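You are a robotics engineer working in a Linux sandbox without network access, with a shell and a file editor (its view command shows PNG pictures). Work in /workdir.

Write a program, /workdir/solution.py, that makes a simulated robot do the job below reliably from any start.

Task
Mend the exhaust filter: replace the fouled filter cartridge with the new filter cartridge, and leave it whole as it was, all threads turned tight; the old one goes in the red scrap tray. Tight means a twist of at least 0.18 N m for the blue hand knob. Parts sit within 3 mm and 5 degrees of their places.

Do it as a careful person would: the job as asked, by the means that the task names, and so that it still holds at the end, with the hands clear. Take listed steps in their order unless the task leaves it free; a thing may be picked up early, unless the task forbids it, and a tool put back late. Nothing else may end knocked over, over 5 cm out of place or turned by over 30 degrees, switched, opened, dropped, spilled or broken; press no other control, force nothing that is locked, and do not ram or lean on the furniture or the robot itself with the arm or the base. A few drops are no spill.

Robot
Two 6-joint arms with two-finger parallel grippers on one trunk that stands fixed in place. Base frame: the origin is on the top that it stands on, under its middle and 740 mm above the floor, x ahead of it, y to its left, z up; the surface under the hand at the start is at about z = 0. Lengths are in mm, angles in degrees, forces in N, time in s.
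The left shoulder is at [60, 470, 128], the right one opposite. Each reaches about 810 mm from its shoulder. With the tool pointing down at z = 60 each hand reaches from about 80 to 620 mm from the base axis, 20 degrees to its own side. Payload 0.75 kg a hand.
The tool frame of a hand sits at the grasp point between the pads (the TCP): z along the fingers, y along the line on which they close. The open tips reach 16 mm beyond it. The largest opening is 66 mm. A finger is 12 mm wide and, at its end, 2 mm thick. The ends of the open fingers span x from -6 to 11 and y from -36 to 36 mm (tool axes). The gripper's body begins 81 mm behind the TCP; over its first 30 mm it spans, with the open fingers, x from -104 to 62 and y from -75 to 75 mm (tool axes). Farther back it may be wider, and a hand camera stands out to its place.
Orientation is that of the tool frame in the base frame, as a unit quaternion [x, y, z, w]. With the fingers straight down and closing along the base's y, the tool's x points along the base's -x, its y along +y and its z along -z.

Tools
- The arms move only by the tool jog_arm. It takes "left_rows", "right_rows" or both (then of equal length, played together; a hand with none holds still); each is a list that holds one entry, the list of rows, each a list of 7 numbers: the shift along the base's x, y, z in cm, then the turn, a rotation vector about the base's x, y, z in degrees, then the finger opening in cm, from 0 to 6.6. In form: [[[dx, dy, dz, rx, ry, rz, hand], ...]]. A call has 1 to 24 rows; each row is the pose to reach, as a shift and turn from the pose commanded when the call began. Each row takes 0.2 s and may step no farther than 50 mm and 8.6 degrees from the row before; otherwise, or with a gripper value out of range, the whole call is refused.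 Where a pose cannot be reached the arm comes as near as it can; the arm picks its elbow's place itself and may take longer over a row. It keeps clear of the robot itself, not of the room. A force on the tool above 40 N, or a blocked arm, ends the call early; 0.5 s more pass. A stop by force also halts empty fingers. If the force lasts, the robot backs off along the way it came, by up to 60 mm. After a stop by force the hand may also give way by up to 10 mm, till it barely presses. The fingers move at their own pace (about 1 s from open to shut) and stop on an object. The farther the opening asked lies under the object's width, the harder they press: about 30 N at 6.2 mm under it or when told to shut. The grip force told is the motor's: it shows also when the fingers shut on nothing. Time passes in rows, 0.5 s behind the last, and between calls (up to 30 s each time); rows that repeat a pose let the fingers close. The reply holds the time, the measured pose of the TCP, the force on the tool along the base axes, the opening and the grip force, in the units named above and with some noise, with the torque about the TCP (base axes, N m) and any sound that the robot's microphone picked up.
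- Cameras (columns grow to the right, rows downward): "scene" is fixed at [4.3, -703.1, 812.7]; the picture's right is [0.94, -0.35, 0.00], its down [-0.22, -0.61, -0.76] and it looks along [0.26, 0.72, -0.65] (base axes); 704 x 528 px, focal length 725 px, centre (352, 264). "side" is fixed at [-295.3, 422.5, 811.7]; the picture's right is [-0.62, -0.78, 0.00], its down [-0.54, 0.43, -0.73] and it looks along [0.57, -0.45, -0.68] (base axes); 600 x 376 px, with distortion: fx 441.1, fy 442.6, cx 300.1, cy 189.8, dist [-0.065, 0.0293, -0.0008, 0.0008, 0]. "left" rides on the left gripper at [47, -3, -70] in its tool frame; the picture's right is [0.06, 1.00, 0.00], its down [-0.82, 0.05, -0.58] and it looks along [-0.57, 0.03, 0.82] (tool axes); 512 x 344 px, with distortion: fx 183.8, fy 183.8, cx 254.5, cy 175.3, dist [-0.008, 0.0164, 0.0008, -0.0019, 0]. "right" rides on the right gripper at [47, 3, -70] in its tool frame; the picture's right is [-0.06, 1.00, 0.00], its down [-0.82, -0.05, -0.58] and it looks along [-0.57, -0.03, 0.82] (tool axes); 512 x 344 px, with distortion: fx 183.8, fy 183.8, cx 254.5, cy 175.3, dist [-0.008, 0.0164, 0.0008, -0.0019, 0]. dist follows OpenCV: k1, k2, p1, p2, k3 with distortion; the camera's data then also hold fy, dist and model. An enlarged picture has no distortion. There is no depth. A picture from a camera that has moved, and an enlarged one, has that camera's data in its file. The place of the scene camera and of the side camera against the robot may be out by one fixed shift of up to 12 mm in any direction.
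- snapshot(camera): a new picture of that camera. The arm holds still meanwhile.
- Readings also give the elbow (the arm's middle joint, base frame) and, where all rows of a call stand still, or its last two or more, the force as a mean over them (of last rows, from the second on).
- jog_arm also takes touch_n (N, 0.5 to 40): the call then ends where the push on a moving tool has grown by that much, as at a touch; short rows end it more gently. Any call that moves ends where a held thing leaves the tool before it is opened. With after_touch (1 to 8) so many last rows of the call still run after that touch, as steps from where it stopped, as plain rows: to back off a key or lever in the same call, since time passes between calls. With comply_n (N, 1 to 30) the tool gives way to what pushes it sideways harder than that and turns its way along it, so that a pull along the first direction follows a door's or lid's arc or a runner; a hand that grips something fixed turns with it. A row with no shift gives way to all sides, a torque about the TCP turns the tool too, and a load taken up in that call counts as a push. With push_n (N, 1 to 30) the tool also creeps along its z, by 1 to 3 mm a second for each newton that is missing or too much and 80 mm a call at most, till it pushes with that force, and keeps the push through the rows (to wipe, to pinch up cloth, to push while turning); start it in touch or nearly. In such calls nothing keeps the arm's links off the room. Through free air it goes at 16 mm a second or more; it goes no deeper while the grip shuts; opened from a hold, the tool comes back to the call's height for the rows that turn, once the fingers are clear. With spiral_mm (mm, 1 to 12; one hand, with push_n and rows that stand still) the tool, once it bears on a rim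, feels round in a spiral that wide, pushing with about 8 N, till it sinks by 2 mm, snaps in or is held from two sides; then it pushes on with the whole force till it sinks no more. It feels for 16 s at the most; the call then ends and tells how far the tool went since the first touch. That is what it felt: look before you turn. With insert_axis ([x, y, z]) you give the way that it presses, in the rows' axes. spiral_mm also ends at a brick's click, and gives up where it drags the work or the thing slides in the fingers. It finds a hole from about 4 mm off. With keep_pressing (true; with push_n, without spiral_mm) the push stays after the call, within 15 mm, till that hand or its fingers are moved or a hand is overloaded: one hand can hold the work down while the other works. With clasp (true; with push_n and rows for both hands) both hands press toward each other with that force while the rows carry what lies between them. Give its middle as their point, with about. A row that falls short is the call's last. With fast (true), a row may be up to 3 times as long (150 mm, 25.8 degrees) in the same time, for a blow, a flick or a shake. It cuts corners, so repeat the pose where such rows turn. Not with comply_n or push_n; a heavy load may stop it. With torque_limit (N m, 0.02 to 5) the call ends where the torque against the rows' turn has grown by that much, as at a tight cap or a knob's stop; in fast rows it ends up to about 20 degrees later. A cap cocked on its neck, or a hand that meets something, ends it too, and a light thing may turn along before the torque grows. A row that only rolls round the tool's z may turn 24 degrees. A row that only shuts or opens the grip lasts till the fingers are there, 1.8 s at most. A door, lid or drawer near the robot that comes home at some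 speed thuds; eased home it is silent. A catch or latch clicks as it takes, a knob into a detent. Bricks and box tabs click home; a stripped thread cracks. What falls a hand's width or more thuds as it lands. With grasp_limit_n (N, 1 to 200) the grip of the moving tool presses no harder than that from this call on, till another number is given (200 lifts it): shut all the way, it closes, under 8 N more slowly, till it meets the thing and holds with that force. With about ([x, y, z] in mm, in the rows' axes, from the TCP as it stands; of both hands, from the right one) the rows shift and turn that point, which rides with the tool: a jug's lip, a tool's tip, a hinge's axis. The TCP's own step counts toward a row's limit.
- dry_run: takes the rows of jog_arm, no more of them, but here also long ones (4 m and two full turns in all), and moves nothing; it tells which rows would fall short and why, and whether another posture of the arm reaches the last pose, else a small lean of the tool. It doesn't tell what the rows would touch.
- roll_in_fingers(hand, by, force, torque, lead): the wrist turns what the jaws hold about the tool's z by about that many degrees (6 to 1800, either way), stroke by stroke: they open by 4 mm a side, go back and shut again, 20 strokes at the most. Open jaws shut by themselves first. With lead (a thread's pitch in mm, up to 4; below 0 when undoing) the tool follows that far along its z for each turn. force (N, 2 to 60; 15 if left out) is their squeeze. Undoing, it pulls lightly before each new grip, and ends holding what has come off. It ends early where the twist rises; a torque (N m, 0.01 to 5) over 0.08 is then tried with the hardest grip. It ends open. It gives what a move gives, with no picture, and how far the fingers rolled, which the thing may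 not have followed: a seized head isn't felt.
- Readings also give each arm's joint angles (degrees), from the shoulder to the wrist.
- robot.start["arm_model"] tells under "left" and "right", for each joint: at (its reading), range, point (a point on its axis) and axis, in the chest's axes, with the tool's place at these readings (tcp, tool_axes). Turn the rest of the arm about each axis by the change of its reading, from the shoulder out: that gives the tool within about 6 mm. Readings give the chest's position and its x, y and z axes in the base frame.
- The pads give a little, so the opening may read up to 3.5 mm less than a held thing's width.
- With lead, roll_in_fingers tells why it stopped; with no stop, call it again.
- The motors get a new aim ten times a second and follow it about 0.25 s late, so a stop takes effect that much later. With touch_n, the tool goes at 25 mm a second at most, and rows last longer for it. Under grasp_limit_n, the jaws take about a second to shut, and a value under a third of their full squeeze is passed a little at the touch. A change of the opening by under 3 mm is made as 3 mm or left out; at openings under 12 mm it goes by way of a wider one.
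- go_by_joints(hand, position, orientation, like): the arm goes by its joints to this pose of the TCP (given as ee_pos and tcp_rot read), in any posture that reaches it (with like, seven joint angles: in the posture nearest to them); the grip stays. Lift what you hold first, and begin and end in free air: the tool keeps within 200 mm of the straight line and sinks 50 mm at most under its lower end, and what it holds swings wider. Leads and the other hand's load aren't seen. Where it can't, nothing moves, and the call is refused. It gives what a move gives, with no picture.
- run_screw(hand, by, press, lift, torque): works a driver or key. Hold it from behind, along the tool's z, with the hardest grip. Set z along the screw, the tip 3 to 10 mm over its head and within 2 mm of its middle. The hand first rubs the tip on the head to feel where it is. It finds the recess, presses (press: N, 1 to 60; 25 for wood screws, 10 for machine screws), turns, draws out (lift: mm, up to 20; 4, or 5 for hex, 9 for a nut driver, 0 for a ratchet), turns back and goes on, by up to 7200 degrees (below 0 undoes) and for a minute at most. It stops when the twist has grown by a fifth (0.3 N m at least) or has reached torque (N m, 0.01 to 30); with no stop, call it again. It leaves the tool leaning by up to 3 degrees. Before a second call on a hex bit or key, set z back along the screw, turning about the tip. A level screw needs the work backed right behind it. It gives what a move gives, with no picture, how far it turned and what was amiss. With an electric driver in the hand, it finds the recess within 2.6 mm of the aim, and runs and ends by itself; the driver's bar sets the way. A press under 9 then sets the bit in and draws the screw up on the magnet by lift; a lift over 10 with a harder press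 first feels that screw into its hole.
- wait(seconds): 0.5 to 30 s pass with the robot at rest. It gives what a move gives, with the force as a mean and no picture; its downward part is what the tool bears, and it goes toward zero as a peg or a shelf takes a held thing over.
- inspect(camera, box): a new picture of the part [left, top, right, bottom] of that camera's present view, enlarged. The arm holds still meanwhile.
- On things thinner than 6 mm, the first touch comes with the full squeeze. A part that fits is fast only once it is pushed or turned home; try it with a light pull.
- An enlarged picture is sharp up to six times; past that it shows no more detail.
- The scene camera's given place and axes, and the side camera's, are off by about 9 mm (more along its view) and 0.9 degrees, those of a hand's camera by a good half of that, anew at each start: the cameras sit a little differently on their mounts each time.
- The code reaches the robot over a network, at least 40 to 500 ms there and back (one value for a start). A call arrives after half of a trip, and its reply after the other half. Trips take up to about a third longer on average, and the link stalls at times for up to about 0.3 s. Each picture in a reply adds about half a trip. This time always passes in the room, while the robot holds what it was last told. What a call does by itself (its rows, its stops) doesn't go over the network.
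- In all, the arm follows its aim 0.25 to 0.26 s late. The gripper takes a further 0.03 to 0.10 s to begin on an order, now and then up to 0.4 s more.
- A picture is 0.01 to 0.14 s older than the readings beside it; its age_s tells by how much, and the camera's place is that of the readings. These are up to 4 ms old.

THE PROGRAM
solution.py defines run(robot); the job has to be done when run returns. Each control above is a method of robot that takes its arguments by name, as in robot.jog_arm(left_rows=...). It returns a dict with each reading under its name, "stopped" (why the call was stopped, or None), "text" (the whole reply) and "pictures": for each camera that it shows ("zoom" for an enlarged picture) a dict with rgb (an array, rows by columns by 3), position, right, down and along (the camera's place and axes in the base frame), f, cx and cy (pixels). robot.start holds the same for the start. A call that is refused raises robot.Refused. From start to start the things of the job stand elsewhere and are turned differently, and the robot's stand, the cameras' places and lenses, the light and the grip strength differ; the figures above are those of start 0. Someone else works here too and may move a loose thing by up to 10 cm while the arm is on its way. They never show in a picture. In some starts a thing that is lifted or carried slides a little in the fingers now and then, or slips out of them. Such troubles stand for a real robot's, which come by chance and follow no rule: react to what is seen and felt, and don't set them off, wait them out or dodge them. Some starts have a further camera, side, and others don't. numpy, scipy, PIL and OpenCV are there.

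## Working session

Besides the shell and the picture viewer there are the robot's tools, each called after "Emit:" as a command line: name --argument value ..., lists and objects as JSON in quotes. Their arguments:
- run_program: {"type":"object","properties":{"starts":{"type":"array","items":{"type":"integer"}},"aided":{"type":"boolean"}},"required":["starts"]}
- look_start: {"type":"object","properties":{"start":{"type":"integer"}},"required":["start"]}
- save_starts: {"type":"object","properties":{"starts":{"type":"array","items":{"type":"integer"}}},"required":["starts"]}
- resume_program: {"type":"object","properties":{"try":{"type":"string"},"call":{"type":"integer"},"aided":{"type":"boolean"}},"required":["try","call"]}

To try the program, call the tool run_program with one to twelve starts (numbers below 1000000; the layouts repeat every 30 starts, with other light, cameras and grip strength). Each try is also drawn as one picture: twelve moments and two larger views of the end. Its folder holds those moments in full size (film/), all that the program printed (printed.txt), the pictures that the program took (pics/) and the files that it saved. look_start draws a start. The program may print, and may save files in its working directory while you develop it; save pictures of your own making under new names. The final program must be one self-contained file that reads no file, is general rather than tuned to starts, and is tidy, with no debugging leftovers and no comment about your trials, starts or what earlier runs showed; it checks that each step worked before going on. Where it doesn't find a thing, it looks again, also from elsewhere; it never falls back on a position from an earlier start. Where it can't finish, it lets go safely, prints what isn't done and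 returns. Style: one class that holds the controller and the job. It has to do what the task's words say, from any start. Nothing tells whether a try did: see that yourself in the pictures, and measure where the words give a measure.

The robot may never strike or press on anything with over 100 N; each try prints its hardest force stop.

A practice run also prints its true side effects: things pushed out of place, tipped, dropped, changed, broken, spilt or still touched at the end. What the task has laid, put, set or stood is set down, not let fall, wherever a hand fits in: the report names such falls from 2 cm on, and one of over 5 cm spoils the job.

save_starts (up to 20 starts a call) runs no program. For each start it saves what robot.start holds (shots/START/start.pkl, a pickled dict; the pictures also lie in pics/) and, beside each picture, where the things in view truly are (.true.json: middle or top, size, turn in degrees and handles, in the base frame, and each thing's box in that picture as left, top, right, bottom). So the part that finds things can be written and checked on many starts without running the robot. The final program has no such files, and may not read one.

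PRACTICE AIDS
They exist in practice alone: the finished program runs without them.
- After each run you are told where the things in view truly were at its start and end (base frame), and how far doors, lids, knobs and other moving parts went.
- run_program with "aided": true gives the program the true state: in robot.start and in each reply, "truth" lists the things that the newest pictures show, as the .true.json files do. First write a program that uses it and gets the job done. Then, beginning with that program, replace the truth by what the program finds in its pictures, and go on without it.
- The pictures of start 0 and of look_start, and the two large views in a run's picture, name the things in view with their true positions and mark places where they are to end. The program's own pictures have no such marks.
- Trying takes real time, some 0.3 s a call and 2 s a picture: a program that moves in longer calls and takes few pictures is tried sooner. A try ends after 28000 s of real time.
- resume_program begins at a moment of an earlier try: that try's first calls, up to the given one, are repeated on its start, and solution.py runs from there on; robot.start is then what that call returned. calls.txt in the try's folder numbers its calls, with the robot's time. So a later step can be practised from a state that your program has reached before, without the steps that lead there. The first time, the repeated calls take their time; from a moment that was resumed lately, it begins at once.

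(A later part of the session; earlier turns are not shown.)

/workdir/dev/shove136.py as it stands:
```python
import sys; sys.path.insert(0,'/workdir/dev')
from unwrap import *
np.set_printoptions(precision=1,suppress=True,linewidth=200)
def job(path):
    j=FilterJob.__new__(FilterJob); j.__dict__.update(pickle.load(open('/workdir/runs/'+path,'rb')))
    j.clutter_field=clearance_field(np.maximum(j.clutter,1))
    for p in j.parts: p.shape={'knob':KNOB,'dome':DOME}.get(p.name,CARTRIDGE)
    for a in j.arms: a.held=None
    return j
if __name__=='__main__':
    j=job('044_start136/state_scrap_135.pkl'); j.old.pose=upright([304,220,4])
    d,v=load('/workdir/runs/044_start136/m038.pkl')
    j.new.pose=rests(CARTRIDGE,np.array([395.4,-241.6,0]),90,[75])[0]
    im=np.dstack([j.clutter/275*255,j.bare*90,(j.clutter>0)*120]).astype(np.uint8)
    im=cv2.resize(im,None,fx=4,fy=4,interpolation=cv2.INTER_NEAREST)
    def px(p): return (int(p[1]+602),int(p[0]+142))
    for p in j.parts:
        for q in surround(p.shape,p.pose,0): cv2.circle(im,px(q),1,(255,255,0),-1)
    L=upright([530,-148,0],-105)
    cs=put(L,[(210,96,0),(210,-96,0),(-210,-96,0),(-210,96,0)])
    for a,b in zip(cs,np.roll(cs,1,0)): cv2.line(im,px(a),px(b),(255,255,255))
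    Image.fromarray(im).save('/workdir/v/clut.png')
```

```bash
cd /workdir; sed -n 284,520p src/p4_job.py
```

```text
    def sight_around(self, arm, part, spot):
        """Looks over the table round the spot; the part's pose if it is there, else None."""
        self.travel(arm, self.watch_pose(arm, spot))
        view = self.look(arm)
        best, pose = 0.5, None
        for lean in (0,) if part is self.knob else (0, 90):
            places = guesses([view], part.shape, lean, spot, 170, self.hiders(part))
            for place in [place for place in places if self.has_room(place)][:2]:
                merit, seen = self.sight_loose(arm, part, place)
                if merit > best:
                    best, pose = merit, seen
                if best > SURE:
                    return pose
        return pose

    def sight_label(self, arm):
        """The direction in which the label of the seated dome faces; None if it shows from no side."""
        over = put(self.base, TRAVEL_HEIGHT * UP)
        poses = [pointing(over, yaw * arm.side) @ frame([70, 0, 0]) for yaw in (-50, 50, -115, -80, 20)]
        for pose in [pose for pose in poses if reach_margin(arm, pose) > 0]:
            self.travel(arm, pose)
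            view = self.look(arm, surround(DOME, self.dome.pose, 12))
            seen = match(view, DOME, [self.dome.pose], 8, (4, 4, 3, 1, 1, 20), self.hiders(self.dome))
            bearing = label_bearing(view, seen.pose)
            if seen.support > 0.5 and bearing is not None:
                return bearing
        return None

    # -------------------------------------------------------------- getting to know the place

    def survey(self):
        views = []
        for y in (190, 110, 270):
            for arm in self.arms:
                for x in (320, 200, 80):
                    self.travel(arm, pointing([x, y * arm.side, 320]))
                    views.append(self.look(arm))
                self.sight_fingers(arm, [view for view in views if view.arm is arm])
            if self.find_filter(views):
                break
        else:
            raise RuntimeError("the filter was not found")
        for view in views:
            view.pose = self.camera_of(view)
        self.find_tray(views)
        self.locate(self.new, views)
        self.map_table(views)
        self.facing = self.sight_label(self.nearest_arm(self.base[:3, 3]))

    @staticmethod
    def sight_fingers(arm, views):
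        """Sees from the open fingers in the arm's own views just how its camera sits on the hand."""
        changes = []
        for view in map(copy, views):
            view.clear, view.pose = np.ones_like(view.clear), arm.home @ arm.nominal_mount
            priors = [frame(view.pose[:3, 2] * depth) @ arm.home for depth in range(-20, 21, 5)]
            seen = match(view, FINGERS, priors, 16, (8, 8, 8, 0.4, 0.4, 0.4))
            if seen.support > 0.8:
                changes.append(change_to(arm.nominal_mount, inv(seen.pose) @ view.pose))
        if changes:
            arm.mount = arm.prior_mount = nudged(arm.nominal_mount, np.median(changes, axis=0))
            arm.mount_spread = SEEN_MOUNT_SPREAD

    def knob_places(self, views):
        """Where blue spots of the knob's size would lie if they were the filter's knob, likeliest first."""
        spots = []
        for view in views:
            blue = (tint(cv2.GaussianBlur(view.rgb, (0, 0), 0.8), BLUE) > 0.55).astype(np.uint8)
            _, _, stats, centres = cv2.connectedComponentsWithStats(blue)
            for area, centre in zip(stats[1:, cv2.CC_STAT_AREA], centres[1:]):
                place = point_at(view, centre, KNOB_SEAT + 18)
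                size = area / (np.pi * (17 * scale_at(view, place)) ** 2)
                if 0.5 < size < 2 and 80 < place[0] < 450 and abs(place[1]) < 350:
                    spots.append(place * (1, 1, 0))
        places = []
        while spots:
            near = max((norm(np.array(spots) - spot, axis=1) < 35 for spot in spots), key=np.sum)
            places.append(np.mean(np.array(spots)[near], axis=0))
            spots = list(np.array(spots)[~near])
        return places

    def nearest_arm(self, point):
        return min(self.arms, key=lambda arm: norm(point - arm.shoulder))

    @staticmethod
    def watch_pose(arm, point, height=HIGH, roll=None):
        """A pose at this height that points the tool at the point.

        The camera looks along the base's x unless the last joint is given a roll.
        """
        heading = np.degrees(np.arctan2(*(point - arm.shoulder)[1::-1]))
        for tilt in range(0, 60, 5):
            pose = pointing(point, heading, tilt) @ frame([0, 0, (point[2] - height) / np.cos(np.radians(tilt))])
            if reach_margin(arm, pose) > 5:
                break
        return pose @ upright((0, 0, 0), heading if roll is None else roll * arm.side)

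    def find_filter(self, views):
        """Finds the filter and, from its look in many pictures, how the arms' readings are out."""
        def sighted(arm, height, roll):
            self.travel(arm, self.watch_pose(arm, put(self.base, 70 * UP), height, roll))
            corners = [surround(BASE, self.base, 25 if self.sightings else 35), surround(KNOB, self.knob.pose, 15)]
            return self.sight_filter(self.look(arm, np.vstack(corners)))

        for place in self.knob_places(views)[:3]:
            self.place_filter(upright(place))
            near = self.nearest_arm(place)
            if any(sighted(near, HIGH, roll) for roll in (0, 90)):
                for arm in (near, self.arms[near is self.arms[0]]):
                    for roll in (-60, 50, 160):
                        sighted(arm, 240, roll)
                for view in views:
                    self.sight_filter(view)
                return True
        return False

    def place_filter(self, base):
        self.base = base
        for part in (self.knob, self.dome, self.old):
            part.pose = raised(base, part.seat)

    def sight_filter(self, view):
        """Fits the shut filter's knob and plate in the view and takes them into the calibration."""
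        view.pose = self.camera_of(view)
        knobs = turned(KNOB, [raised(self.knob.pose, rise) for rise in (-12, 0, 12)])
        knob = match(view, KNOB, knobs, 30, (8, 8, 8, 3, 3, 20))
        if knob.support < 0.5:
            return False
        shift = frame(put(knob.pose, KNOB.middle) - put(self.knob.pose, KNOB.middle))
        yaws = range(-6, 7, 3) if self.sightings else range(-90, 90, 5)
        plates = [shift @ self.base @ upright((0, 0, 0), yaw) for yaw in yaws]
        others = [(shape, shift @ pose) for shape, pose in self.hiders(None)]
        plate = match(view, BASE, plates, 16, (8, 8, 8, 3, 3, 4), others)
        if plate.support < 0.6:
            return False
        if not self.sightings:
            self.base = upright(self.base[:3, 3], yaw_of(plate.pose))
        for seen, shape, seat, radius, loose in ((knob, KNOB, KNOB_SEAT, 17, 1e4), (plate, BASE, 0, 60, 0.02)):
            ray = put(seen.pose, shape.middle) - view.pose[:3, 3]
            depth = 0.4 * ray / scale_at(view, put(seen.pose, shape.middle)) / radius
            doubt = inv(seen.weight + 1e-4 * np.eye(6)) + np.diag([0.09, 0.09, 0.09, loose, loose, loose])
            doubt[:3, :3] += np.outer(depth, depth)
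            self.sightings.append(Record(view=view, pose=inv(view.pose) @ seen.pose, seat=seat, pivot=shape.middle,
                                         whiten=np.linalg.cholesky(inv(doubt)).T))
        self.calibrate()
        return True

    def calibrate(self):
        """Solves for the joints' offsets, the cameras' mounts and the filter's place."""
        spread = np.concatenate([np.r_[OFFSET_SPREAD, arm.mount_spread] for arm in self.arms])

        def misses(x):
            for arm, own in zip(self.arms, x[3:].reshape(2, 12)):
                arm.offsets, arm.mount = own[:6], nudged(frame(), own[6:]) @ arm.prior_mount
            self.place_filter(upright([*x[:2], 0], x[2]))
            rows = [s.whiten @ change_to(self.camera_of(s.view) @ s.pose, raised(self.base, s.seat), s.pivot)
                    for s in self.sightings]
            return np.concatenate([*(row / (1 + row @ row / 16) ** 0.25 for row in rows), x[3:] / spread])

        guess = [self.base[:2, 3], [yaw_of(self.base)]]
        for arm in self.arms:
            guess += [arm.offsets, change_to(frame(), arm.mount @ inv(arm.prior_mount))]
        misses(least_squares(misses, np.concatenate(guess), method="lm", max_nfev=400).x)

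    def map_table(self, views):
        """Works out which cells of the table are bare, and what height to allow for over the others."""
        bare, taken = np.zeros((2, *TABLE.shape[:2]))
        for view in views:
            plain, black = bare_pixels(view)
            bare += top_view(view, plain)
            taken += top_view(view, ~plain & ~black, others=self.hiders(None))
        self.bare = ndimage.binary_closing(bare > 2 * taken, iterations=2)
        known = (distances_from(self.base[:3, 3]) < 75) | (distances_from(self.new.pose[:3, 3]) < 50) | \
            (beyond(self.tray, TRAY_SIZE, TABLE) < 30) | (distances_from(np.zeros(3)) < 80)
        doubted = ~self.bare & ~known & ((taken > 0) | (TABLE[..., 0] > 300))
        solid = clutter_heights(doubted & (bare < np.maximum(taken, 1))) > 0    # a shadow falls elsewhere in each view
        self.clutter = clutter_heights(doubted & (ndimage.distance_transform_edt(~solid) * CELL < 40))
        self.clutter_field = clearance_field(np.maximum(self.clutter, 1))

    def find_tray(self, views=()):
        """Finds the scrap tray in the views or, failing that, by looking from several sides."""
        seen = tray_in(views)
        for shift in ((0, -120), (0, -120), (-90, -60), (90, -120), (0, 60), (-90, 60), (90, 60), (0, -350)):
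            if seen.unlike < 0.22:
                break
            near = next(T for T in (seen.pose, self.tray, frame([250, 250, 0])) if T is not None)[:3, 3]
            arm = self.nearest_arm(near)
            self.travel(arm, self.watch_pose(arm, near + (*shift, 0)))
            seen = tray_in([self.look(arm)])
        if seen.unlike > 0.35:
            raise RuntimeError("the scrap tray was not found")
        self.tray = seen.pose

    def has_room(self, spot):
        """Whether a part could be at this spot without being inside the mast, the filter or another thing."""
        taken = [put(part.pose, part.shape.middle) for part in self.parts if part.pose is not None]
        return beyond(self.base, (40, 110), spot) > 10 and norm(spot) > 45 and \
            clearance(self.clutter_field, spot[None] + 60 * UP) > 0 and all(norm((spot - t)[:2]) > 25 for t in taken)

    def find_on_rod(self, part):
        arm = self.nearest_arm(self.base[:3, 3])
        self.travel(arm, self.watch_pose(arm, put(self.base, 70 * UP), 240))
        for rise in (2, 14, 27):
            part.pose = raised(self.seat_of(part), rise)
            part.pose = self.sight(arm, part, span=6)
            if part.pose is not None and self.on_rod(part.pose):
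                return True
        part.pose = None
        return False

    def locate(self, part, views=()):
        """Finds a part: on the rod, where it last was or the views suggest, or by looking all over the table."""
        last = self.base[:3, 3] if part.pose is None else put(part.pose, part.shape.middle) * (1, 1, 0)
        if part.pose is not None and norm(last - self.base[:3, 3]) < 60 and self.find_on_rod(part):
            return
        part.pose = None
        likely = guesses(views, part.shape, 0, np.array([200, 0, 0]), 380, self.hiders(part))
        likely = [spot for spot in likely if self.has_room(spot)][:2] or [last]
        spots = [np.array([x, y, 0]) for x in (20, 170, 320) for y in (-380, -230, -80, 70, 220, 370)]
        for spot in likely + sorted(spots, key=lambda spot: norm(spot - likely[0])):
            part.pose = self.sight_around(self.nearest_arm(spot), part, spot)
            if part.pose is not None:
                return
        raise RuntimeError(f"the {part.name} was not found")

    # -------------------------------------------------------------- planning

    def obstacles(self, but):
        """The clearance field of everything but this part."""
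        heights = self.clutter.copy()
        if lies(but.pose):
            bed = upright(put(but.pose, but.shape.middle), heading_of(but.pose))
            heights = np.clip(SLOPE * beyond(bed, (but.shape.length, but.width), TABLE), 0, heights)
        mast, rod = distances_from(np.zeros(3)), distances_from(self.base[:3, 3])
        columns = [*((distances_from(arm.shoulder) < 100, 330) for arm in self.arms),
                   (mast < 47, 50), (mast < 36, 110), (beyond(frame([-60, 0, 0]), (150, 44), TABLE) < 0, 330),
                   (np.abs(beyond(self.tray, TRAY_SIZE, TABLE) + 2) < 5, TRAY_RIM),
```

```bash
cd /workdir; sed -n 520,740p src/p4_job.py
```

```text
                   (np.abs(beyond(self.tray, TRAY_SIZE, TABLE) + 2) < 5, TRAY_RIM),
                   (beyond(self.base, (28, 123), TABLE) < 0, 42), (rod < 30, RIM), (rod < 8, ROD_TIP)]
        for part in self.parts:
            if part is not but and part.pose is not None:
                corners = surround(part.shape, part.pose, 0)
                middle = put(part.pose, part.shape.middle)
                columns.append((distances_from(middle) < norm((corners - middle)[:, :2], axis=1).max(),
                                corners[:, 2].max()))
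        for cells, height in columns:
            heights[cells] = np.maximum(heights[cells], height)
        return clearance_field(heights)

    def on_rod(self, pose):
        return norm((pose - self.base)[:2, 3]) < 8 and pose[2, 3] > SEAT - 10

    def floor_at(self, point):
        """The height of what a thing at this point rests on."""
        return TRAY_FLOOR * (beyond(self.tray, TRAY_SIZE, point) < 0 or beyond(self.base, (67, 123), point) < 0)

    def hold_pose(self, part, pose, way):
        """The tool pose that holds the part, resting at the pose, in this way, with the fingertips off the table.

        For a part that lies, the way's yaw counts from its heading, and its sway is a turn about its axis.
        """
        point = put(pose, way.along * UP)
        R = pointing(point, way.yaw + lies(pose) * heading_of(pose), way.tilt)[:3, :3]
        tool = frame(point, turn(way.sway * pose[:3, 2]) @ R)
        sunk = max(0, self.floor_at(point) + 3 - put(tool, hand_points(part.gape)[:4])[:, 2].min())
        back = UP - tool[:3, 2]
        return frame(back / back[2] * sunk) @ tool

    def tool_cost(self, arm, part, tool, field, shut=False):
        """How awkward it is to bring the hand down to this pose; infinite if it can't be done."""
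        points = put(tool, hand_points(0 if shut else part.gape))
        top = max(TRAVEL_HEIGHT, ROD_TIP + 16 + part.hold) - tool[2, 3]
        reach = min(reach_margin(arm, tool), reach_margin(arm, raised(tool, top)))
        room = np.inf if field is None else min(clearance(field, points), clearance(field, wrist_line(arm, tool)) - 50)
        if reach < 0 or room < 3 or points[:4, 2].min() < -3 or points[12:, 2].min() < 6:
            return np.inf
        facing = np.degrees(np.arctan2(tool[1, 1], -tool[0, 1])) - 90
        return max(0, 12 - reach) + max(0, 30 - room) + 6 * max(0, 10 - room) + abs(wrap(facing)) / 25

    def retaking_cost(self, part, pose, field):
        """How awkward it will be to take the part up from this pose: from over its top if it lies, else plumb."""
        angles = ((0, -36), (180, 36)) if lies(pose) else ((0, 0), (120, 0), (-120, 0))
        ways = [Record(along=part.balance, yaw=yaw, tilt=tilt, sway=0) for yaw, tilt in angles]
        return min(80, *(self.tool_cost(arm, part, self.hold_pose(part, pose, way), field)
                         for arm in self.arms for way in ways))

    def best_pose(self, arm, part, grip, place, field):
        """The cost and the pose of the held part at the place, spun to suit the arm best."""
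        if not self.on_rod(place):
            poses = [spun(place, yaw) for yaw in range(0, 360, 15)]
            costs = [self.tool_cost(arm, part, pose @ inv(grip), field) for pose in poses]
            if lies(place) and field is not None:
                costs = np.add(costs, [self.retaking_cost(part, pose, field) for pose in poses])
        elif part is self.knob:
            poses = [upright(place[:3, 3], yaw_of(self.knob_tool(arm, place, -STROKE / 2) @ grip))]
            askew = lean_of(grip) < 173 or norm(put(grip, part.hold * UP)[:2]) > 4.5
            costs = [np.inf if askew else self.tool_cost(arm, part, poses[0] @ inv(grip), None)]
        else:
            poses = [spun(place, yaw) for yaw in range(0, 360, 15)]
            costs = [self.tool_cost(arm, part, pose @ inv(grip), None) + 30 * (part is self.dome and i > 0)
                     for i, pose in enumerate(poses)]
        return min(costs), poses[int(np.argmin(costs))]

    def onward_cost(self, arm, part, grip, place, field):
        """How awkward it will be to bring the part, held this way, to the place; a stop on the way counts much."""
        cost = self.best_pose(arm, part, grip, place, field)[0] if place is not None and stands(part.pose) else np.inf
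        for lean in part.shape.leans:
            if cost == np.inf:
                aside = laid(part.shape, grip, np.array([250, 200 * arm.side, 0]), lean)
                cost = self.best_pose(arm, part, grip, aside, None)[0] + tilt_cost(lean_of(aside @ inv(grip)) - 180)
                cost += 3 * lean + 100 * (place is not None)
        return cost

    def ways(self, part):
        """The ways to take a resting part, in groups that differ by their yaw alone."""
        alongs, sways, tilts, yaws = [part.balance], [0], range(-48, 49, 6), range(-180, 180, 15)
        if stands(part.pose):
            alongs, tilts = [part.hold], range(0, 41, 8)
        elif lies(part.pose):
            sways, yaws = np.array([0, -0.4, 0.4]) * part.width, (0, 180)
            if part is not self.knob:
                alongs += [part.shape.length - part.balance, 12, part.shape.length - 16]
        return [[Record(arm=arm, along=along, sway=sway, tilt=tilt, yaw=yaw,
                        cost=abs(along - alongs[0]) + 2 * abs(sway) + tilt_cost(tilt)) for yaw in yaws]
                for along, sway, tilt, arm in product(alongs, sways, tilts, self.arms)]

    def plan_pick(self, part, place):
        """The way to take the part, so that it can go on to the place; None if there is no way."""
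        field = self.obstacles(part)
        near = None if self.on_rod(part.pose) else field
        plans = []
        for group in self.ways(part):
            tools = [self.hold_pose(part, part.pose, way) for way in group]
            costs = [self.tool_cost(way.arm, part, tool, near) + way.cost +
                     sum(max(0, 50 - 2 * norm(change_to(tool, failed))) for failed in part.tried)
                     for way, tool in zip(group, tools)]
            plans += [(costs[i], group[i], tools[i]) for i in np.argsort(costs)[:4]]
        least, best = np.inf, None
        for cost, way, tool in sorted(plans, key=lambda plan: plan[0]):
            if cost < least:
                cost += self.onward_cost(way.arm, part, inv(tool) @ part.pose, place, field)
                least, best = (cost, way) if cost < least else (least, best)
        return best

    def plan_shove(self, part, gap, height):
        """The arm and the tool's path for a push with shut fingers that brings the part into the open, or None.

        The fingertips set out from this far behind the part, and no lower than the height.
        """
        field, corners = self.obstacles(part), surround(part.shape, part.pose, 0)
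        middle = put(part.pose, part.shape.middle)
        least, best = np.inf, None
        for heading, length in product(range(0, 360, 15), (30, 60, 100)):
            ahead = turn(heading * UP)[:, 0]
            behind = middle + ahead * (np.min((corners - middle) @ ahead) - gap)
            behind[2] = max(height, self.floor_at(behind) + 8)
            rooms = [clearance(field, corners + share * length * ahead) for share in (0, 0.5, 1)]
            askew = lies(part.pose) and abs(wrap(heading - heading_of(part.pose), 180)) < 70
            if rooms[2] < rooms[0] + 3 or rooms[1] < rooms[0] - 3 or height and askew:
                continue
            for arm, yaw, tilt in product(self.arms, range(0, 360, 30), (0, 15, 30, 45)):
                path = [pointing(behind + d * ahead, yaw, tilt) @ frame([-4, 0, -16])
                        for d in np.linspace(0, 14 + length, 4)]
                cost = max(self.tool_cost(arm, part, tool, field, shut=True) for tool in path) + \
                    tilt_cost(tilt) + length / 3 - 2 * min(rooms[2], 35)
                least, best = (cost, (arm, path)) if cost < least else (least, best)
        return best

    def free_place(self, arm, part):
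        """A pose on bare table, as upright as may be, at which the held part can be left and taken up again."""
        field = self.obstacles(part)
        room = np.minimum(ndimage.distance_transform_edt(self.bare) * CELL, field[..., 0])
        taker = self.nearest_arm(self.place_of(part)[:3, 3])
        shortcomings = [4 * (100 - room), 130 - TABLE[..., 0], distances_from(arm.shoulder) - 420,
                        6 * (distances_from(taker.shoulder) - 495)]
        for lean in part.shape.leans:
            cost = distances_from(self.base[:3, 3]) + np.maximum(0, shortcomings).sum(0)
            cost[room < 45] = np.inf
            places = []
            while len(places) < 30 and np.isfinite(cost.min()):
                spot = TABLE[np.unravel_index(np.argmin(cost), cost.shape)]
                awkward, pose = self.best_pose(arm, part, arm.grip, laid(part.shape, arm.grip, spot, lean), field)
                if not lean and lean_of(pose @ inv(arm.grip)) < 173:
                    awkward += self.retaking_cost(part, pose, field) / 2
                places.append((awkward + cost.min() / 15 if awkward < 60 + lean else np.inf, pose))
                cost[distances_from(spot) < 30] = np.inf
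                if awkward < 15:
                    break
            least, pose = min(places, key=lambda place: place[0], default=(np.inf, None))
            if least < np.inf:
                return pose
        raise RuntimeError(f"there is no room to set the {part.name} down")

    # -------------------------------------------------------------- handling

    def pick(self, part, place):
        """Takes the part in a way that suits the place it will go to, and lifts it; gives the arm."""
        way = self.plan_pick(part, place) if len(part.tried) < 6 or self.on_rod(part.pose) else None
        if way is None:
            self.shove(part)
            raise LookupError(f"the {part.name} had to be pushed")
        part.tried.append(self.hold_pose(part, part.pose, way))
        if not self.take(part, way):
            return self.pick(part, place)
        part.tried.clear()
        self.lift(way.arm)
        return way.arm

    def take(self, part, way):
        """Comes down on the resting part and grasps it in this way; False if it proves to lie the other way round."""
        arm, tool, axis = way.arm, self.hold_pose(part, part.pose, way), part.pose[:3, 2]
        above = surround(part.shape, part.pose, 0)[:, 2].max() - tool[2, 3] + 20
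        arm.opening = part.gape
        self.travel(arm, raised(tool, above + 40))
        for rise in (above + 6, 0):
            self.take_in(arm, part)
            if axis @ part.pose[:3, 2] < 0:
                return False
            goal = raised(self.hold_pose(part, part.pose, way), rise)
            self.settle(arm, goal, across=1.5, tries=3)
            if norm((self.tool(arm) - goal)[:3, 3]) > 7:
                raise LookupError(f"the way to the {part.name} is blocked")
        self.grasp(arm, part)
        return True

    def shove(self, part):
        """Slowly pushes a fallen part away from what it lies against: from behind, or else by its shoulder."""
        top = surround(part.shape, part.pose, 0)[:, 2].max()
        plans = (self.plan_shove(part, gap, height) for gap, height in ((18, 0), (4, top - 5), (-1, top - 2.5)))
        plan = next(filter(None, plans), None)
        if plan is None:
            raise RuntimeError(f"no hand can take the {part.name} where it is")
        arm, (first, *_, last) = plan
        arm.opening = 0
        self.travel(arm, raised(first, 60))
        self.settle(arm, raised(first, 50), across=1.5, tries=3)
        self.slide(arm, first, 7)
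        self.slide(arm, last, 4, free=False)
        self.slide(arm, raised(last, 70))
        part.pose = frame((last - first)[:3, 3]) @ part.pose
        part.tried.clear()

    def take_in(self, arm, part):
        """Checks that a resting part is where it is thought to be, and notes just where."""
        seen = self.sight(arm, part)
        if seen is None or not self.on_rod(seen) and abs(lowest(part.shape, seen) - self.floor_at(seen[:3, 3])) > 8:
            raise LookupError(f"the {part.name} is not where it was")
        part.pose = upright(seen[:3, 3], yaw_of(part.pose)) if stands(seen) else seen

    def grasp(self, arm, part):
        self.set_fingers(arm, 0)
        if abs(arm.width - part.width) > 5:
            self.set_fingers(arm, part.gape)
            raise LookupError(f"the {part.name} is not between the fingers")
        arm.held, arm.grip = part, inv(self.tool(arm)) @ part.pose

    def lift(self, arm):
        """Lifts the held part; one that slides too far in the fingers to come clear of the rod is put back."""
```

```bash
cd /workdir; cat src/d1.py src/r9.py src/r3.py src/r4.py src/r8.py src/p5_run.py; ls runs/044_start136 runs/044_start131 | grep -v jpg
```

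```text
import pickle, time
from PIL import Image
np.set_printoptions(precision=2, suppress=True, linewidth=170)


def overlay(v, fits, s=1):
    im = cv2.resize(np.clip(v.rgb + (v.clear[..., None] == 0) * np.array([0, 15, 30]), 0, 255).astype(np.uint8), None, fx=s, fy=s, interpolation=cv2.INTER_CUBIC)
    for f in fits:
        for p, g in zip((f[0] + .5) * s, f[1]):
            cv2.circle(im, (int(p[0]), int(p[1])), 0 if s == 1 else 1, (0, 255, 0) if g else (255, 0, 0), -1)
    return im


class Counter:
    def __init__(self, robot, n=0): self.robot, self.n, self.start, self.Refused = robot, n, robot.start, robot.Refused

    def __getattr__(self, name):
        def call(**k):
            self.n += 1
            return getattr(self.robot, name)(**k)
        return call


LOG = open('log.txt', 'w', buffering=1)
def log(*a): print(*a, file=LOG)


_match = match
JOB = []
def match(view, shape, priors, span, spread, others=()):
    r = _match(view, shape, priors, span, spread, others)
    self, prior = JOB[0], priors[len(priors) // 2]
    name = [n for n in ('KNOB', 'BASE', 'DOME', 'CARTRIDGE', 'FINGERS') if globals()[n] is shape][0]
    if name == 'FINGERS':
        log('  fingers %.2f' % r.support, change_to(view.arm.nominal_mount, inv(r.pose) @ view.pose)); return r
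    if hasattr(r, 'points'):
        view.fits.append((project(view, put(r.pose, r.points)), r.good))
    Image.fromarray(overlay(view, view.fits[-2:])).save('o%03d.jpg' % view.number, quality=92)
    if self.verbose:
        log('  v%d %s sup %.2f sh %.2f d %s at %s lean %.1f' % (view.number, name, r.support, r.shown, change_to(prior, r.pose, shape.middle)[:3].round(1), r.pose[:3, 3].round(1), lean_of(r.pose)))
        pickle.dump(dict(rgb=view.rgb.astype(np.uint8), f=view.f, centre=view.centre, dist=view.dist, pose=view.pose, clear=view.clear, name=name, priors=priors, others=others, held=view.held, base=self.base, fit=r.pose, spread=spread, span=span), open('m%03d.pkl' % view.number, 'wb'))
    return r


class Dev(FilterJob):
    def __init__(self, robot):
        super().__init__(robot); JOB.append(self)

    def turn_knob(self, arm, angle, *a, **k):
        r = super().turn_knob(arm, angle, *a, **k)
        if abs(angle) >= 100: log('  lead', (arm_joints(arm, arm.command) - arm.q).round(2), 'sag', arm.sag.round(2))
        if abs(angle) < 100: log('  turn %.0f q %.0f twist %.2f z %.2f' % (angle, arm.q[5], arm.twist, self.knob.pose[2, 3]))
        return r

    def find_tray(self, *a):
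        super().find_tray(*a); log('  tray', self.tray[:2, 3], round(yaw_of(self.tray)))

    def recover(self, part):
        import sys; log('RECOVER', repr(sys.exception()), self.robot.n); 'dropped' in repr(sys.exception()) or print('>', sys.exception())
        self.dump('recover'); super().recover(part)

    count = 0
    t = 0

    def read(self, reply):
        super().read(reply)
        self.t = reply['t']; self.reply = reply
        if 'out of reach' in reply['text']: log('   SHORT', [l for l in reply['text'].split('\n') if 'out of reach' in l][0][:200])
        if reply['stopped']: log('   STOP %.0f:' % self.t, reply['stopped'][:140])
        for line in reply['text'].split('\n'):
            if 'sound' in line.lower() or 'heard' in line.lower(): log('   SOUND %.0f' % self.t, line[:160])

    def look(self, arm, points=None):
        v = super().look(arm, points)
        self.count += 1; v.number = self.count; v.fits = []
        v.held = arm.held.name if arm.held else None
        if points is None and self.verbose: pickle.dump(dict(rgb=v.rgb.astype(np.uint8), f=v.f, centre=v.centre, dist=v.dist, pose=v.pose, clear=v.clear), open('s%03d.pkl' % v.number, 'wb'))
        return v

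    verbose = False

    def find_filter(self, views):
        if not super().find_filter(views): return False
        for a in self.arms: log(a.name, a.offsets, change_to(a.nominal_mount, a.mount))
        log('base', self.base[:2, 3], 'sightings', len(self.sightings))
        self.verbose = True
        for v in views: pickle.dump(dict(rgb=v.rgb.astype(np.uint8), f=v.f, centre=v.centre, dist=v.dist, pose=self.camera_of(v), clear=v.clear), open('s%03d.pkl' % v.number, 'wb'))
        return True

    def settle(self, arm, goal, point=(0, 0, 0), *a, **k):
        n = self.robot.n
        ok = super().settle(arm, goal, point, *a, **k)
        log('  settle', ok, self.robot.n - n, change_to(goal, self.tool(arm), point)[:5].round(1), 'z %.0f' % goal[2, 3])
        return ok

    def press(self, arm, goal, depth, *a, **k):
        r = super().press(arm, goal, depth, *a, **k)
        log('  press %.0f short %.1f' % (depth, r), change_to(goal, self.tool(arm))[:3], 'F', arm.force, 'foot', self.pose_of(arm.held)[:3, 3] if arm.held else '')
        return r

    def plan_pick(self, part, place):
        t = time.process_time()
        way = super().plan_pick(part, place)
        if way is None: return None
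        arm, yaw, tilt = way.arm, way.yaw, way.tilt
        log('  plan', part.name, arm.name, way.along, put(part.pose, part.shape.middle), 'lean %.0f tilt %.0f yaw %.0f sway %.0f cpu %.1f' % (lean_of(part.pose), tilt, yaw, way.sway, time.process_time() - t))
        return way

    def locate(self, part, *a):
        t = time.process_time()
        log('LOCATE', part.name, self.robot.n)
        super().locate(part, *a)
        log('  located', put(part.pose, part.shape.middle), 'lean %.0f heading %.0f low %.1f cpu %.1f' % (lean_of(part.pose), heading_of(part.pose), lowest(part.shape, part.pose), time.process_time() - t))

    def set_down(self, arm, place):
        T = place @ inv(arm.grip)
        log('  set_down', place[:3, 3], 'lean %.0f tool tilt %.0f' % (lean_of(place), 180 - lean_of(T)))
        return super().set_down(arm, place)

    def set_fingers(self, arm, opening, *a):
        super().set_fingers(arm, opening, *a)
        if opening == 0: log('  width %.1f' % arm.width)

    def dump(self, name):
        robot, self.robot = self.robot, None
        sightings, self.sightings = self.sightings, []
        pickle.dump({k: v for k, v in self.__dict__.items() if k != 'clutter_field'}, open('state_%s_%d.pkl' % (name, robot.n), 'wb'))
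        self.robot, self.sightings = robot, sightings


def traced(name):
    def method(self, *a, **k):
        log('%s  call %d t %.0f' % (name.upper(), self.robot.n, self.t), *[x.name for x in a if hasattr(x, 'name')])
        self.dump(name)
        return getattr(FilterJob, name)(self, *a, **k)
    setattr(Dev, name, method)


for _name in ('unscrew', 'shove', 'pick', 'set_aside', 'scrap', 'thread', 'screw', 'tighten'):
    if hasattr(FilterJob, _name): traced(_name)


def restore(robot, path):
    j = Dev(Counter(robot, int(path.split('_')[-1][:-4])))
    keep = j.robot
    j.__dict__.update(pickle.load(open('/workdir/runs/' + path, 'rb')))
    j.robot = keep
    j.clutter_field = clearance_field(np.maximum(j.clutter, 1))
    for p in j.parts: p.shape = {'knob': KNOB, 'dome': DOME}.get(p.name, CARTRIDGE)
    return j


def truth(r):
    t = r.get('truth')
    t = t.get('things', []) if isinstance(t, dict) else t or []
    return [(x['centre'], x['tilt']) for x in t if 'dome' in x['name']]


def run(robot):
    j = restore(robot, '044_start136/state_pick_104.pkl')
    read = j.read
    def logged(r):
        read(r); a = j.arms[1]
        print('t %.1f' % r['t'], 'tool', j.tool(a)[:3, 3].round(1), 'F', a.force, 'w %.1f' % a.width, 'grip', r['right_grip_force'], truth(r), r['stopped'])
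    j.read = logged; j.dump = lambda name: None
    arm = j.pick(j.dome, None)
    for i in range(3):
        j.read(robot.wait(seconds=1))


class Dropper(Dev):
    def __init__(self, robot):
        super().__init__(robot)
        self.rng = np.random.default_rng(int(abs(robot.start['left_ee_pos'][0] * 1000)))
        self.dropped = set()

    def lift(self, arm):
        super().lift(arm)
        part = arm.held
        key = (part.name, self.on_rod(part.pose))
        if key in self.dropped or key in DROP_NOT: return
        self.dropped.add(key)
        r = self.rng
        if True:
            place = self.free_place(arm, part)
            h = r.uniform(35, 70)
            T = raised(place, h) @ inv(arm.grip)
            self.travel(arm, T)
            self.slide(arm, nudged(T, np.r_[0, 0, 0, 0, r.uniform(18, 32), 0]))
        log('DROP', part.name, self.pose_of(part)[:3, 3])
        part.pose, arm.held = self.pose_of(part), None
        self.set_fingers(arm, OPEN)
        raise LookupError('dropped ' + part.name)


DROP_NOT = [('dome', True), ('knob', True)]


def run(robot):
    j = Dropper(Counter(robot))
    try:
        j.work()
    except Exception as e:
        import traceback; traceback.print_exc(file=LOG); print('FAILED', repr(e))
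    j.dump('end')


class Dropper(Dev):
    def __init__(self, robot):
        super().__init__(robot)
        self.rng = np.random.default_rng(int(abs(robot.start['left_ee_pos'][0] * 1000)))
        self.dropped = set()

    shoved = set()

    def plan_pick(self, part, place):
        if (part.name, part is self.old) in self.dropped and part.name not in self.shoved and not stands(part.pose):
            self.shoved.add(part.name)
            return None
        return super().plan_pick(part, place)

    def plan_shove(self, part):
        arm, path = super().plan_shove(part)
        log('  shove', arm.name, path[0][:3, 3], path[-1][:3, 3], 'tilt %.0f' % (180 - lean_of(path[0])))
        return arm, path

    def lift(self, arm):
        super().lift(arm)
        part = arm.held
        key = (part.name, self.on_rod(part.pose))
        if key in self.dropped or key in DROP_NOT: return
        self.dropped.add(key)
        r = self.rng
        if True:
            place = self.free_place(arm, part)
            h = r.uniform(35, 70)
            T = raised(place, h) @ inv(arm.grip)
            self.travel(arm, T)
            self.slide(arm, nudged(T, np.r_[0, 0, 0, 0, r.uniform(18, 32), 0]))
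        log('DROP', part.name, self.pose_of(part)[:3, 3])
        part.pose, arm.held = self.pose_of(part), None
        self.set_fingers(arm, OPEN)
        raise LookupError('dropped ' + part.name)


DROP_NOT = [('dome', True), ('knob', True)]


def run(robot):
    j = Dropper(Counter(robot))
    try:
        j.work()
    except Exception as e:
        import traceback; traceback.print_exc(file=LOG); print('FAILED', repr(e))
    j.dump('end')


class Labeller(Dev):
    def sight_label(self, arm):
        b = super().sight_label(arm)
        log('LABEL', b, 'call', self.robot.n, 'v', self.count); print('label', None if b is None else round(b, 1), end='; ')
        return b

    def roll(self, arm, angle, *a, **k):
        r = super().roll(arm, angle, *a, **k)
        if arm.held is self.dome: log('  ROLLED %.1f' % angle, 'F', arm.force, 'twist %.2f' % arm.twist, 'q', arm.q)
        return r

    spoil = None

    def turn_dome(self, arm):
        if self.spoil is None:
            rng = np.random.default_rng(int(abs(self.robot.start['left_ee_pos'][0] * 1000)))
            self.spoil = [180, -100, 140, -45, 175, -170][rng.integers(6)]
            print('spoil', self.spoil, end='; ')
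            for _ in range(2):
                self.take(self.dome, Record(arm=arm, along=self.dome.hold, yaw=self.spoil / 4, tilt=0, sway=0))
                self.roll(arm, self.spoil / 2, 10)
                self.release(arm)
                self.take_in(arm, self.dome)
        return super().turn_dome(arm)


def run(robot):
    j = Labeller(Counter(robot))
    try:
        j.work()
    except Exception as e:
        import traceback; traceback.print_exc(file=LOG); print('FAILED', repr(e))
    j.dump('end')


def run(robot):
    FilterJob(robot).work()
runs/044_start131:
calls.txt
film.png
log.txt
m015.pkl
m016.pkl
m017.pkl
m018.pkl
m019.pkl
m020.pkl
m021.pkl
m022.pkl
m023.pkl
m024.pkl
m025.pkl
m027.pkl
m028.pkl
m029.pkl
m030.pkl
m032.pkl
m033.pkl
m034.pkl
m035.pkl
m036.pkl
m038.pkl
m039.pkl
m041.pkl
m042.pkl
m043.pkl
m044.pkl
m045.pkl
m046.pkl
m047.pkl
m048.pkl
m049.pkl
m050.pkl
m051.pkl
m052.pkl
m053.pkl
m054.pkl
m055.pkl
m056.pkl
m057.pkl
m058.pkl
m059.pkl
m060.pkl
m061.pkl
m062.pkl
m063.pkl
m064.pkl
m065.pkl
m066.pkl
m067.pkl
m068.pkl
m069.pkl
m070.pkl
m071.pkl
m072.pkl
m073.pkl
m074.pkl
m075.pkl
m076.pkl
m077.pkl
m078.pkl
m079.pkl
m080.pkl
m081.pkl
m082.pkl
m083.pkl
m084.pkl
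m085.pkl
m086.pkl
m087.pkl
m088.pkl
m089.pkl
m090.pkl
m091.pkl
m092.pkl
m093.pkl
printed.txt
s001.pkl
s002.pkl
s003.pkl
s004.pkl
s005.pkl
s006.pkl
s014.pkl
s026.pkl
s031.pkl
s037.pkl
s040.pkl
solution.py
state_pick_103.pkl
state_pick_134.pkl
state_scrap_145.pkl
state_screw_393.pkl
state_set_aside_115.pkl
state_set_aside_208.pkl
state_set_aside_235.pkl
state_set_aside_259.pkl
state_set_aside_91.pkl
state_thread_174.pkl
state_thread_283.pkl
state_tighten_441.pkl
state_unscrew_44.pkl

runs/044_start136:
calls.txt
film.png
log.txt
m015.pkl
m016.pkl
m017.pkl
m018.pkl
m019.pkl
m020.pkl
m021.pkl
m022.pkl
m023.pkl
m025.pkl
m026.pkl
m027.pkl
m028.pkl
m029.pkl
m030.pkl
m031.pkl
m033.pkl
m034.pkl
m036.pkl
m038.pkl
printed.txt
s001.pkl
s002.pkl
s003.pkl
s004.pkl
s005.pkl
s006.pkl
s014.pkl
s024.pkl
s032.pkl
s035.pkl
s037.pkl
solution.py
state_pick_104.pkl
state_pick_122.pkl
state_scrap_135.pkl
state_set_aside_114.pkl
state_set_aside_93.pkl
state_unscrew_43.pkl
```

```bash
cd /workdir; cat runs/044_start136/log.txt | tail -80; tail -70 runs/044_start136/calls.txt | cut -c1-150; cat runs/044_start136/printed.txt; cat dev/rake.py
```

```text
  width 34.5
  lead [ 0.19 -1.58 -0.24  0.11  0.08 -0.49] sag [ 0.08 -1.17 -0.24  0.1  -0.03  0.11]
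  press -8 short 7.8 [-0.1  -0.01  0.19] F [  3.6   3.9 -21.2] foot [285.16 -67.2  142.42]
  settle True 2 [-0.2 -0.5  0.6  0.1  0.1] z 165
  width 34.3
  lead [ 0.21 -0.48 -0.32  0.04 -0.63 -0.8 ] sag [ 0.25 -0.79 -0.81 -0.41  0.07 -0.24]
  press -8 short 7.9 [-0.11  0.18  0.06] F [  0.5   1.5 -18. ] foot [285.3  -67.2  142.99]
  settle True 2 [-0.3  0.5 -0.1 -0.3 -0.1] z 166
  width 34.1
  lead [-0.04 -1.53 -0.29 -0.01  0.14 -0.19] sag [-0.46 -1.22 -0.24  0.44 -0.09 -0.12]
  press -8 short 0.4 [ 0.09 -1.37  7.61] F [-0.1  0.2 -3.8] foot [285.06 -68.74 151.62]
  v17 KNOB sup 0.97 sh 1.00 d [-0.1 -0.5  0.7] at [284.9 -69.2 152.3] lean 1.1
  v18 KNOB sup 0.95 sh 1.00 d [-1.2  0.5 -0.1] at [284.3 -69.6 189. ] lean 1.5
SET_ASIDE  call 93 t 209 right
  set_down [144. -88.   0.] lean 0 tool tilt 1
  v19 KNOB sup 0.94 sh 1.00 d [-1.   0.5  0.5] at [142.8 -87.9  52.3] lean 1.7
  settle True 1 [ 0.  -1.4 -1.8  0.3 -0.2] z 67
  press -10 short 1.8 [ 0.06 -0.51  8.18] F [0.  0.6 2.2] foot [144.07 -88.64   8.18]
  press 2 short 1.7 [-0.53  1.36 -0.25] F [-0.8 -1.3 14.4] foot [143.49 -86.53  -0.25]
  v20 KNOB sup 1.00 sh 1.00 d [-0.8 -0.7 -0.5] at [142.7 -87.1  -0.5] lean 0.4
PICK  call 104 t 232 dome
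  plan dome right 64 [285.18 -67.65  92.  ] lean 0 tilt 0 yaw 0 sway 0 cpu 0.4
  v21 DOME sup 0.79 sh 0.93 d [-0.7 -0.7  1.7] at [284.  -68.9  47.7] lean 0.9
  settle True 1 [ 0.8 -0.3 -1.6 -0.1 -0.2] z 166
  v22 DOME sup 0.90 sh 0.91 d [ 1.9  1.5 -0.6] at [286.3 -67.3  47.1] lean 0.5
  settle True 1 [-0.9 -0.3 -1.8  0.   0.4] z 111
  width 47.5
  v23 DOME sup 0.27 sh 0.93 d [5.4 2.8 2.7] at [290.3 -64.8 162.5] lean 1.2
  v23 DOME sup 0.53 sh 0.63 d [ 7.3  0.5 13.1] at [286.5 -67.9 173.2] lean 8.0
SET_ASIDE  call 114 t 248 right
  set_down [ 236. -208.    0.] lean 0 tool tilt 7
   STOP 252: stopped in row 6 (right hand): the held thing left the tool; the commanded pose is now the measured one
RECOVER LookupError('the dome has slipped') 115
LOCATE dome 116
  v25 DOME sup 0.13 sh 1.00 d [-11.3  13.9   0.1] at [ 258.  -309.9    0.1] lean 0.1
  v25 DOME sup 0.75 sh 1.00 d [21.9 -2.8 -0.7] at [ 276.7 -370.3   23.2] lean 89.6
  v25 DOME sup 0.72 sh 1.00 d [19.6 -3.8  4.7] at [ 303.4 -284.    30.4] lean 91.9
  v25 DOME sup 0.15 sh 1.00 d [ 2.8  4.3 -0.4] at [ 272.2 -319.5   91.6] lean 180.0
  v26 DOME sup 0.34 sh 0.94 d [12.5 -3.8 -0.8] at [ 414.5 -210.2   -0.8] lean 0.3
  v26 DOME sup 0.63 sh 0.66 d [  1.1 -23.6   0.1] at [ 393.6 -274.9   22.1] lean 87.2
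  v26 DOME sup 0.71 sh 0.60 d [ -2.7 -40.6  -0.7] at [ 410.5 -202.3   24.1] lean 90.6
  v26 DOME sup 0.36 sh 0.90 d [-6.3 -1.   0.4] at [ 396.  -207.4   92.4] lean 179.9
  v27 DOME sup 0.13 sh 1.00 d [-14.3   4.2  -0.2] at [ 274.7 -326.1   -0.2] lean 0.5
  v27 DOME sup 0.74 sh 1.00 d [ 2.6  3.5 -0.6] at [ 276.6 -370.6   23.3] lean 89.6
  v27 DOME sup 0.66 sh 1.00 d [ 1.2 -0.7 -0.8] at [ 304.5 -287.7   22.8] lean 89.3
  v27 DOME sup 0.16 sh 0.86 d [ 8.  10.4 -0.2] at [ 296.4 -320.1   91.8] lean 179.8
  v28 DOME sup 0.28 sh 0.80 d [19.9  6.9  1.1] at [ 411.7 -242.3    1.1] lean 0.3
  v28 DOME sup 0.74 sh 0.49 d [ 7.  -2.6 -1.1] at [ 385.9 -295.8   25.3] lean 92.8
  v28 DOME sup 0.85 sh 0.56 d [ 7.2 -2.6 -1.4] at [ 410.2 -207.    23. ] lean 90.2
  v28 DOME sup 0.34 sh 0.69 d [19.2 -3.4 -0.1] at [ 410.8 -251.8   91.9] lean 179.2
  located [ 291.29 -326.64   23.5 ] lean 90 heading 72 low -1.0 cpu 25.9
PICK  call 122 t 255 fouled cartridge
  plan fouled cartridge left 60 [285.18 -67.65  83.  ] lean 0 tilt 24 yaw -45 sway 0 cpu 0.8
  v29 CARTRIDGE sup 0.84 sh 0.91 d [-0.7  0.5  0.6] at [284.5 -67.2  46.6] lean 0.1
  settle True 2 [ 0.1  0.3 -2.  -0.3  0. ] z 147
  v30 CARTRIDGE sup 0.85 sh 0.92 d [ 0.  -0.2  0.5] at [284.6 -67.4  47. ] lean 0.2
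  settle True 3 [ 0.2 -0.3 -2.1 -0.1  0.2] z 107
  width 30.2
  v31 CARTRIDGE sup 0.76 sh 1.00 d [ 1.1 -0.4  0.5] at [284.6 -68.1 167.9] lean 1.2
SCRAP  call 135 t 304 left
  tray [304. 220.] 90
  set_down [304. 220.   4.] lean 0 tool tilt 23
  v33 CARTRIDGE sup 0.76 sh 1.00 d [-1.1 -0.1  0.7] at [304.  220.4  58.4] lean 0.6
  settle True 1 [ 1.4  1.7  0.3 -0.1 -0.1] z 107
  press -10 short 0.4 [-0.28  0.55  9.56] F [ 0.1 -0.6  2.8] foot [303.81 220.69  13.56]
  press 2 short 2.1 [ 0.03 -0.02  0.1 ] F [-1.8  2.1  9.9] foot [304.4  220.13   4.11]
  press 6 short 6.3 [ 0.77 -0.51  0.31] F [-8.9  5.1 22.9] foot [305.5  219.66   4.32]
  v34 CARTRIDGE sup 0.83 sh 1.00 d [-1.1  0.6  0.2] at [304.5 219.7   4.2] lean 0.1
  tray [304. 220.] 90
PICK  call 151 t 329 new cartridge
  plan new cartridge right 60 [ 343.11 -212.93   36.86] lean 0 tilt 8 yaw 60 sway 0 cpu 0.6
  v36 CARTRIDGE sup 0.04 sh 1.00 d [ 7.6 -5.9 -0.4] at [ 350.9 -218.7   -0.5] lean 0.3
RECOVER LookupError('the new cartridge is not where it was') 155
LOCATE new cartridge 155
  v38 CARTRIDGE sup 0.18 sh 1.00 d [ 4.1 -0.2 -1.7] at [ 388.6 -218.7   -1.7] lean 1.5
  v38 CARTRIDGE sup 0.78 sh 1.00 d [ 11.  -22.1   1.9] at [ 386.  -277.4   18.1] lean 89.4
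  v38 CARTRIDGE sup 0.75 sh 1.00 d [ 11.  -22.1   1.8] at [ 404.9 -205.9   18.7] lean 90.5
  located [ 395.41 -241.6    18.48] lean 89 heading 75 low 1.6 cpu 6.9
PICK  call 159 t 344 new cartridge
SHOVE  call 159 t 344 new cartridge
91 206.6 s inspect
92 208.8 s jog_arm
93 208.9 s inspect
94 214.5 s jog_arm
95 219.5 s jog_arm
96 222.1 s jog_arm
97 222.1 s inspect
98 223.5 s jog_arm
99 225.6 s jog_arm
100 227.4 s jog_arm
101 228.4 s jog_arm
102 229.5 s jog_arm
103 231.5 s jog_arm
104 231.6 s inspect
105 234.9 s jog_arm
106 237.9 s jog_arm
107 239.1 s jog_arm
108 239.1 s inspect
109 241.1 s jog_arm
110 241.1 s inspect
111 243.2 s jog_arm
112 244.6 s jog_arm
113 248.4 s jog_arm
114 248.4 s inspect
115 251.8 s jog_arm
116 253.5 s jog_arm
117 255.3 s jog_arm
118 255.4 s snapshot
119 256.2 s inspect
120 260.2 s inspect
121 273.2 s inspect
122 277.4 s inspect
123 285.6 s jog_arm
124 291.0 s jog_arm
125 292.6 s jog_arm
126 292.6 s inspect
127 294.4 s jog_arm
128 295.2 s jog_arm
129 295.2 s inspect
130 297.2 s jog_arm
131 298.4 s jog_arm
132 299.1 s jog_arm
133 300.5 s jog_arm
134 304.3 s jog_arm
135 304.3 s inspect
136 307.4 s jog_arm
137 307.5 s snapshot
138 310.5 s jog_arm
139 312.9 s jog_arm
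140 312.9 s inspect
141 314.4 s jog_arm
142 316.6 s jog_arm
143 318.4 s jog_arm
144 319.9 s jog_arm
145 320.9 s jog_arm
146 322.1 s jog_arm
147 324.2 s jog_arm
148 324.3 s inspect
149 326.4 s jog_arm
150 329.0 s jog_arm
151 329.1 s snapshot
152 333.3 s jog_arm
153 336.5 s jog_arm
154 338.5 s jog_arm
155 338.5 s inspect
156 340.9 s jog_arm
157 344.1 s jog_arm
158 344.2 s snapshot
159 345.1 s inspect
160 358.1 s jog_arm
label 180.2; > the dome has slipped
> the new cartridge is not where it was
Stopped because no hand can take the new cartridge where it is. Not done: fit the new cartridge, fit the dome, screw the knob tight.
import sys,time; sys.path.insert(0,'/workdir/dev')
from shove136 import *
j=job('044_start136/state_scrap_135.pkl'); j.old.pose=upright([304,220,4])
j.new.pose=rests(CARTRIDGE,np.array([395.4,-241.6,0]),90,[75])[0]
print('pick',j.plan_pick(j.new,j.place_of(j.new)))
for gap,h in ((18,0),(4,28),(-1,30.5)):
    t=time.process_time(); p=j.plan_shove(j.new,gap,h)
    print(gap,h,p and (p[0].name,put(p[1][0],[4,0,16]),put(p[1][-1],[4,0,16]),180-lean_of(p[1][0]),heading_of(p[1][0])),time.process_time()-t)
w=j.plan_pick(j.dome,j.place_of(j.dome)); print('dome',w and (w.arm.name,w.along,w.tilt,w.sway))
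```

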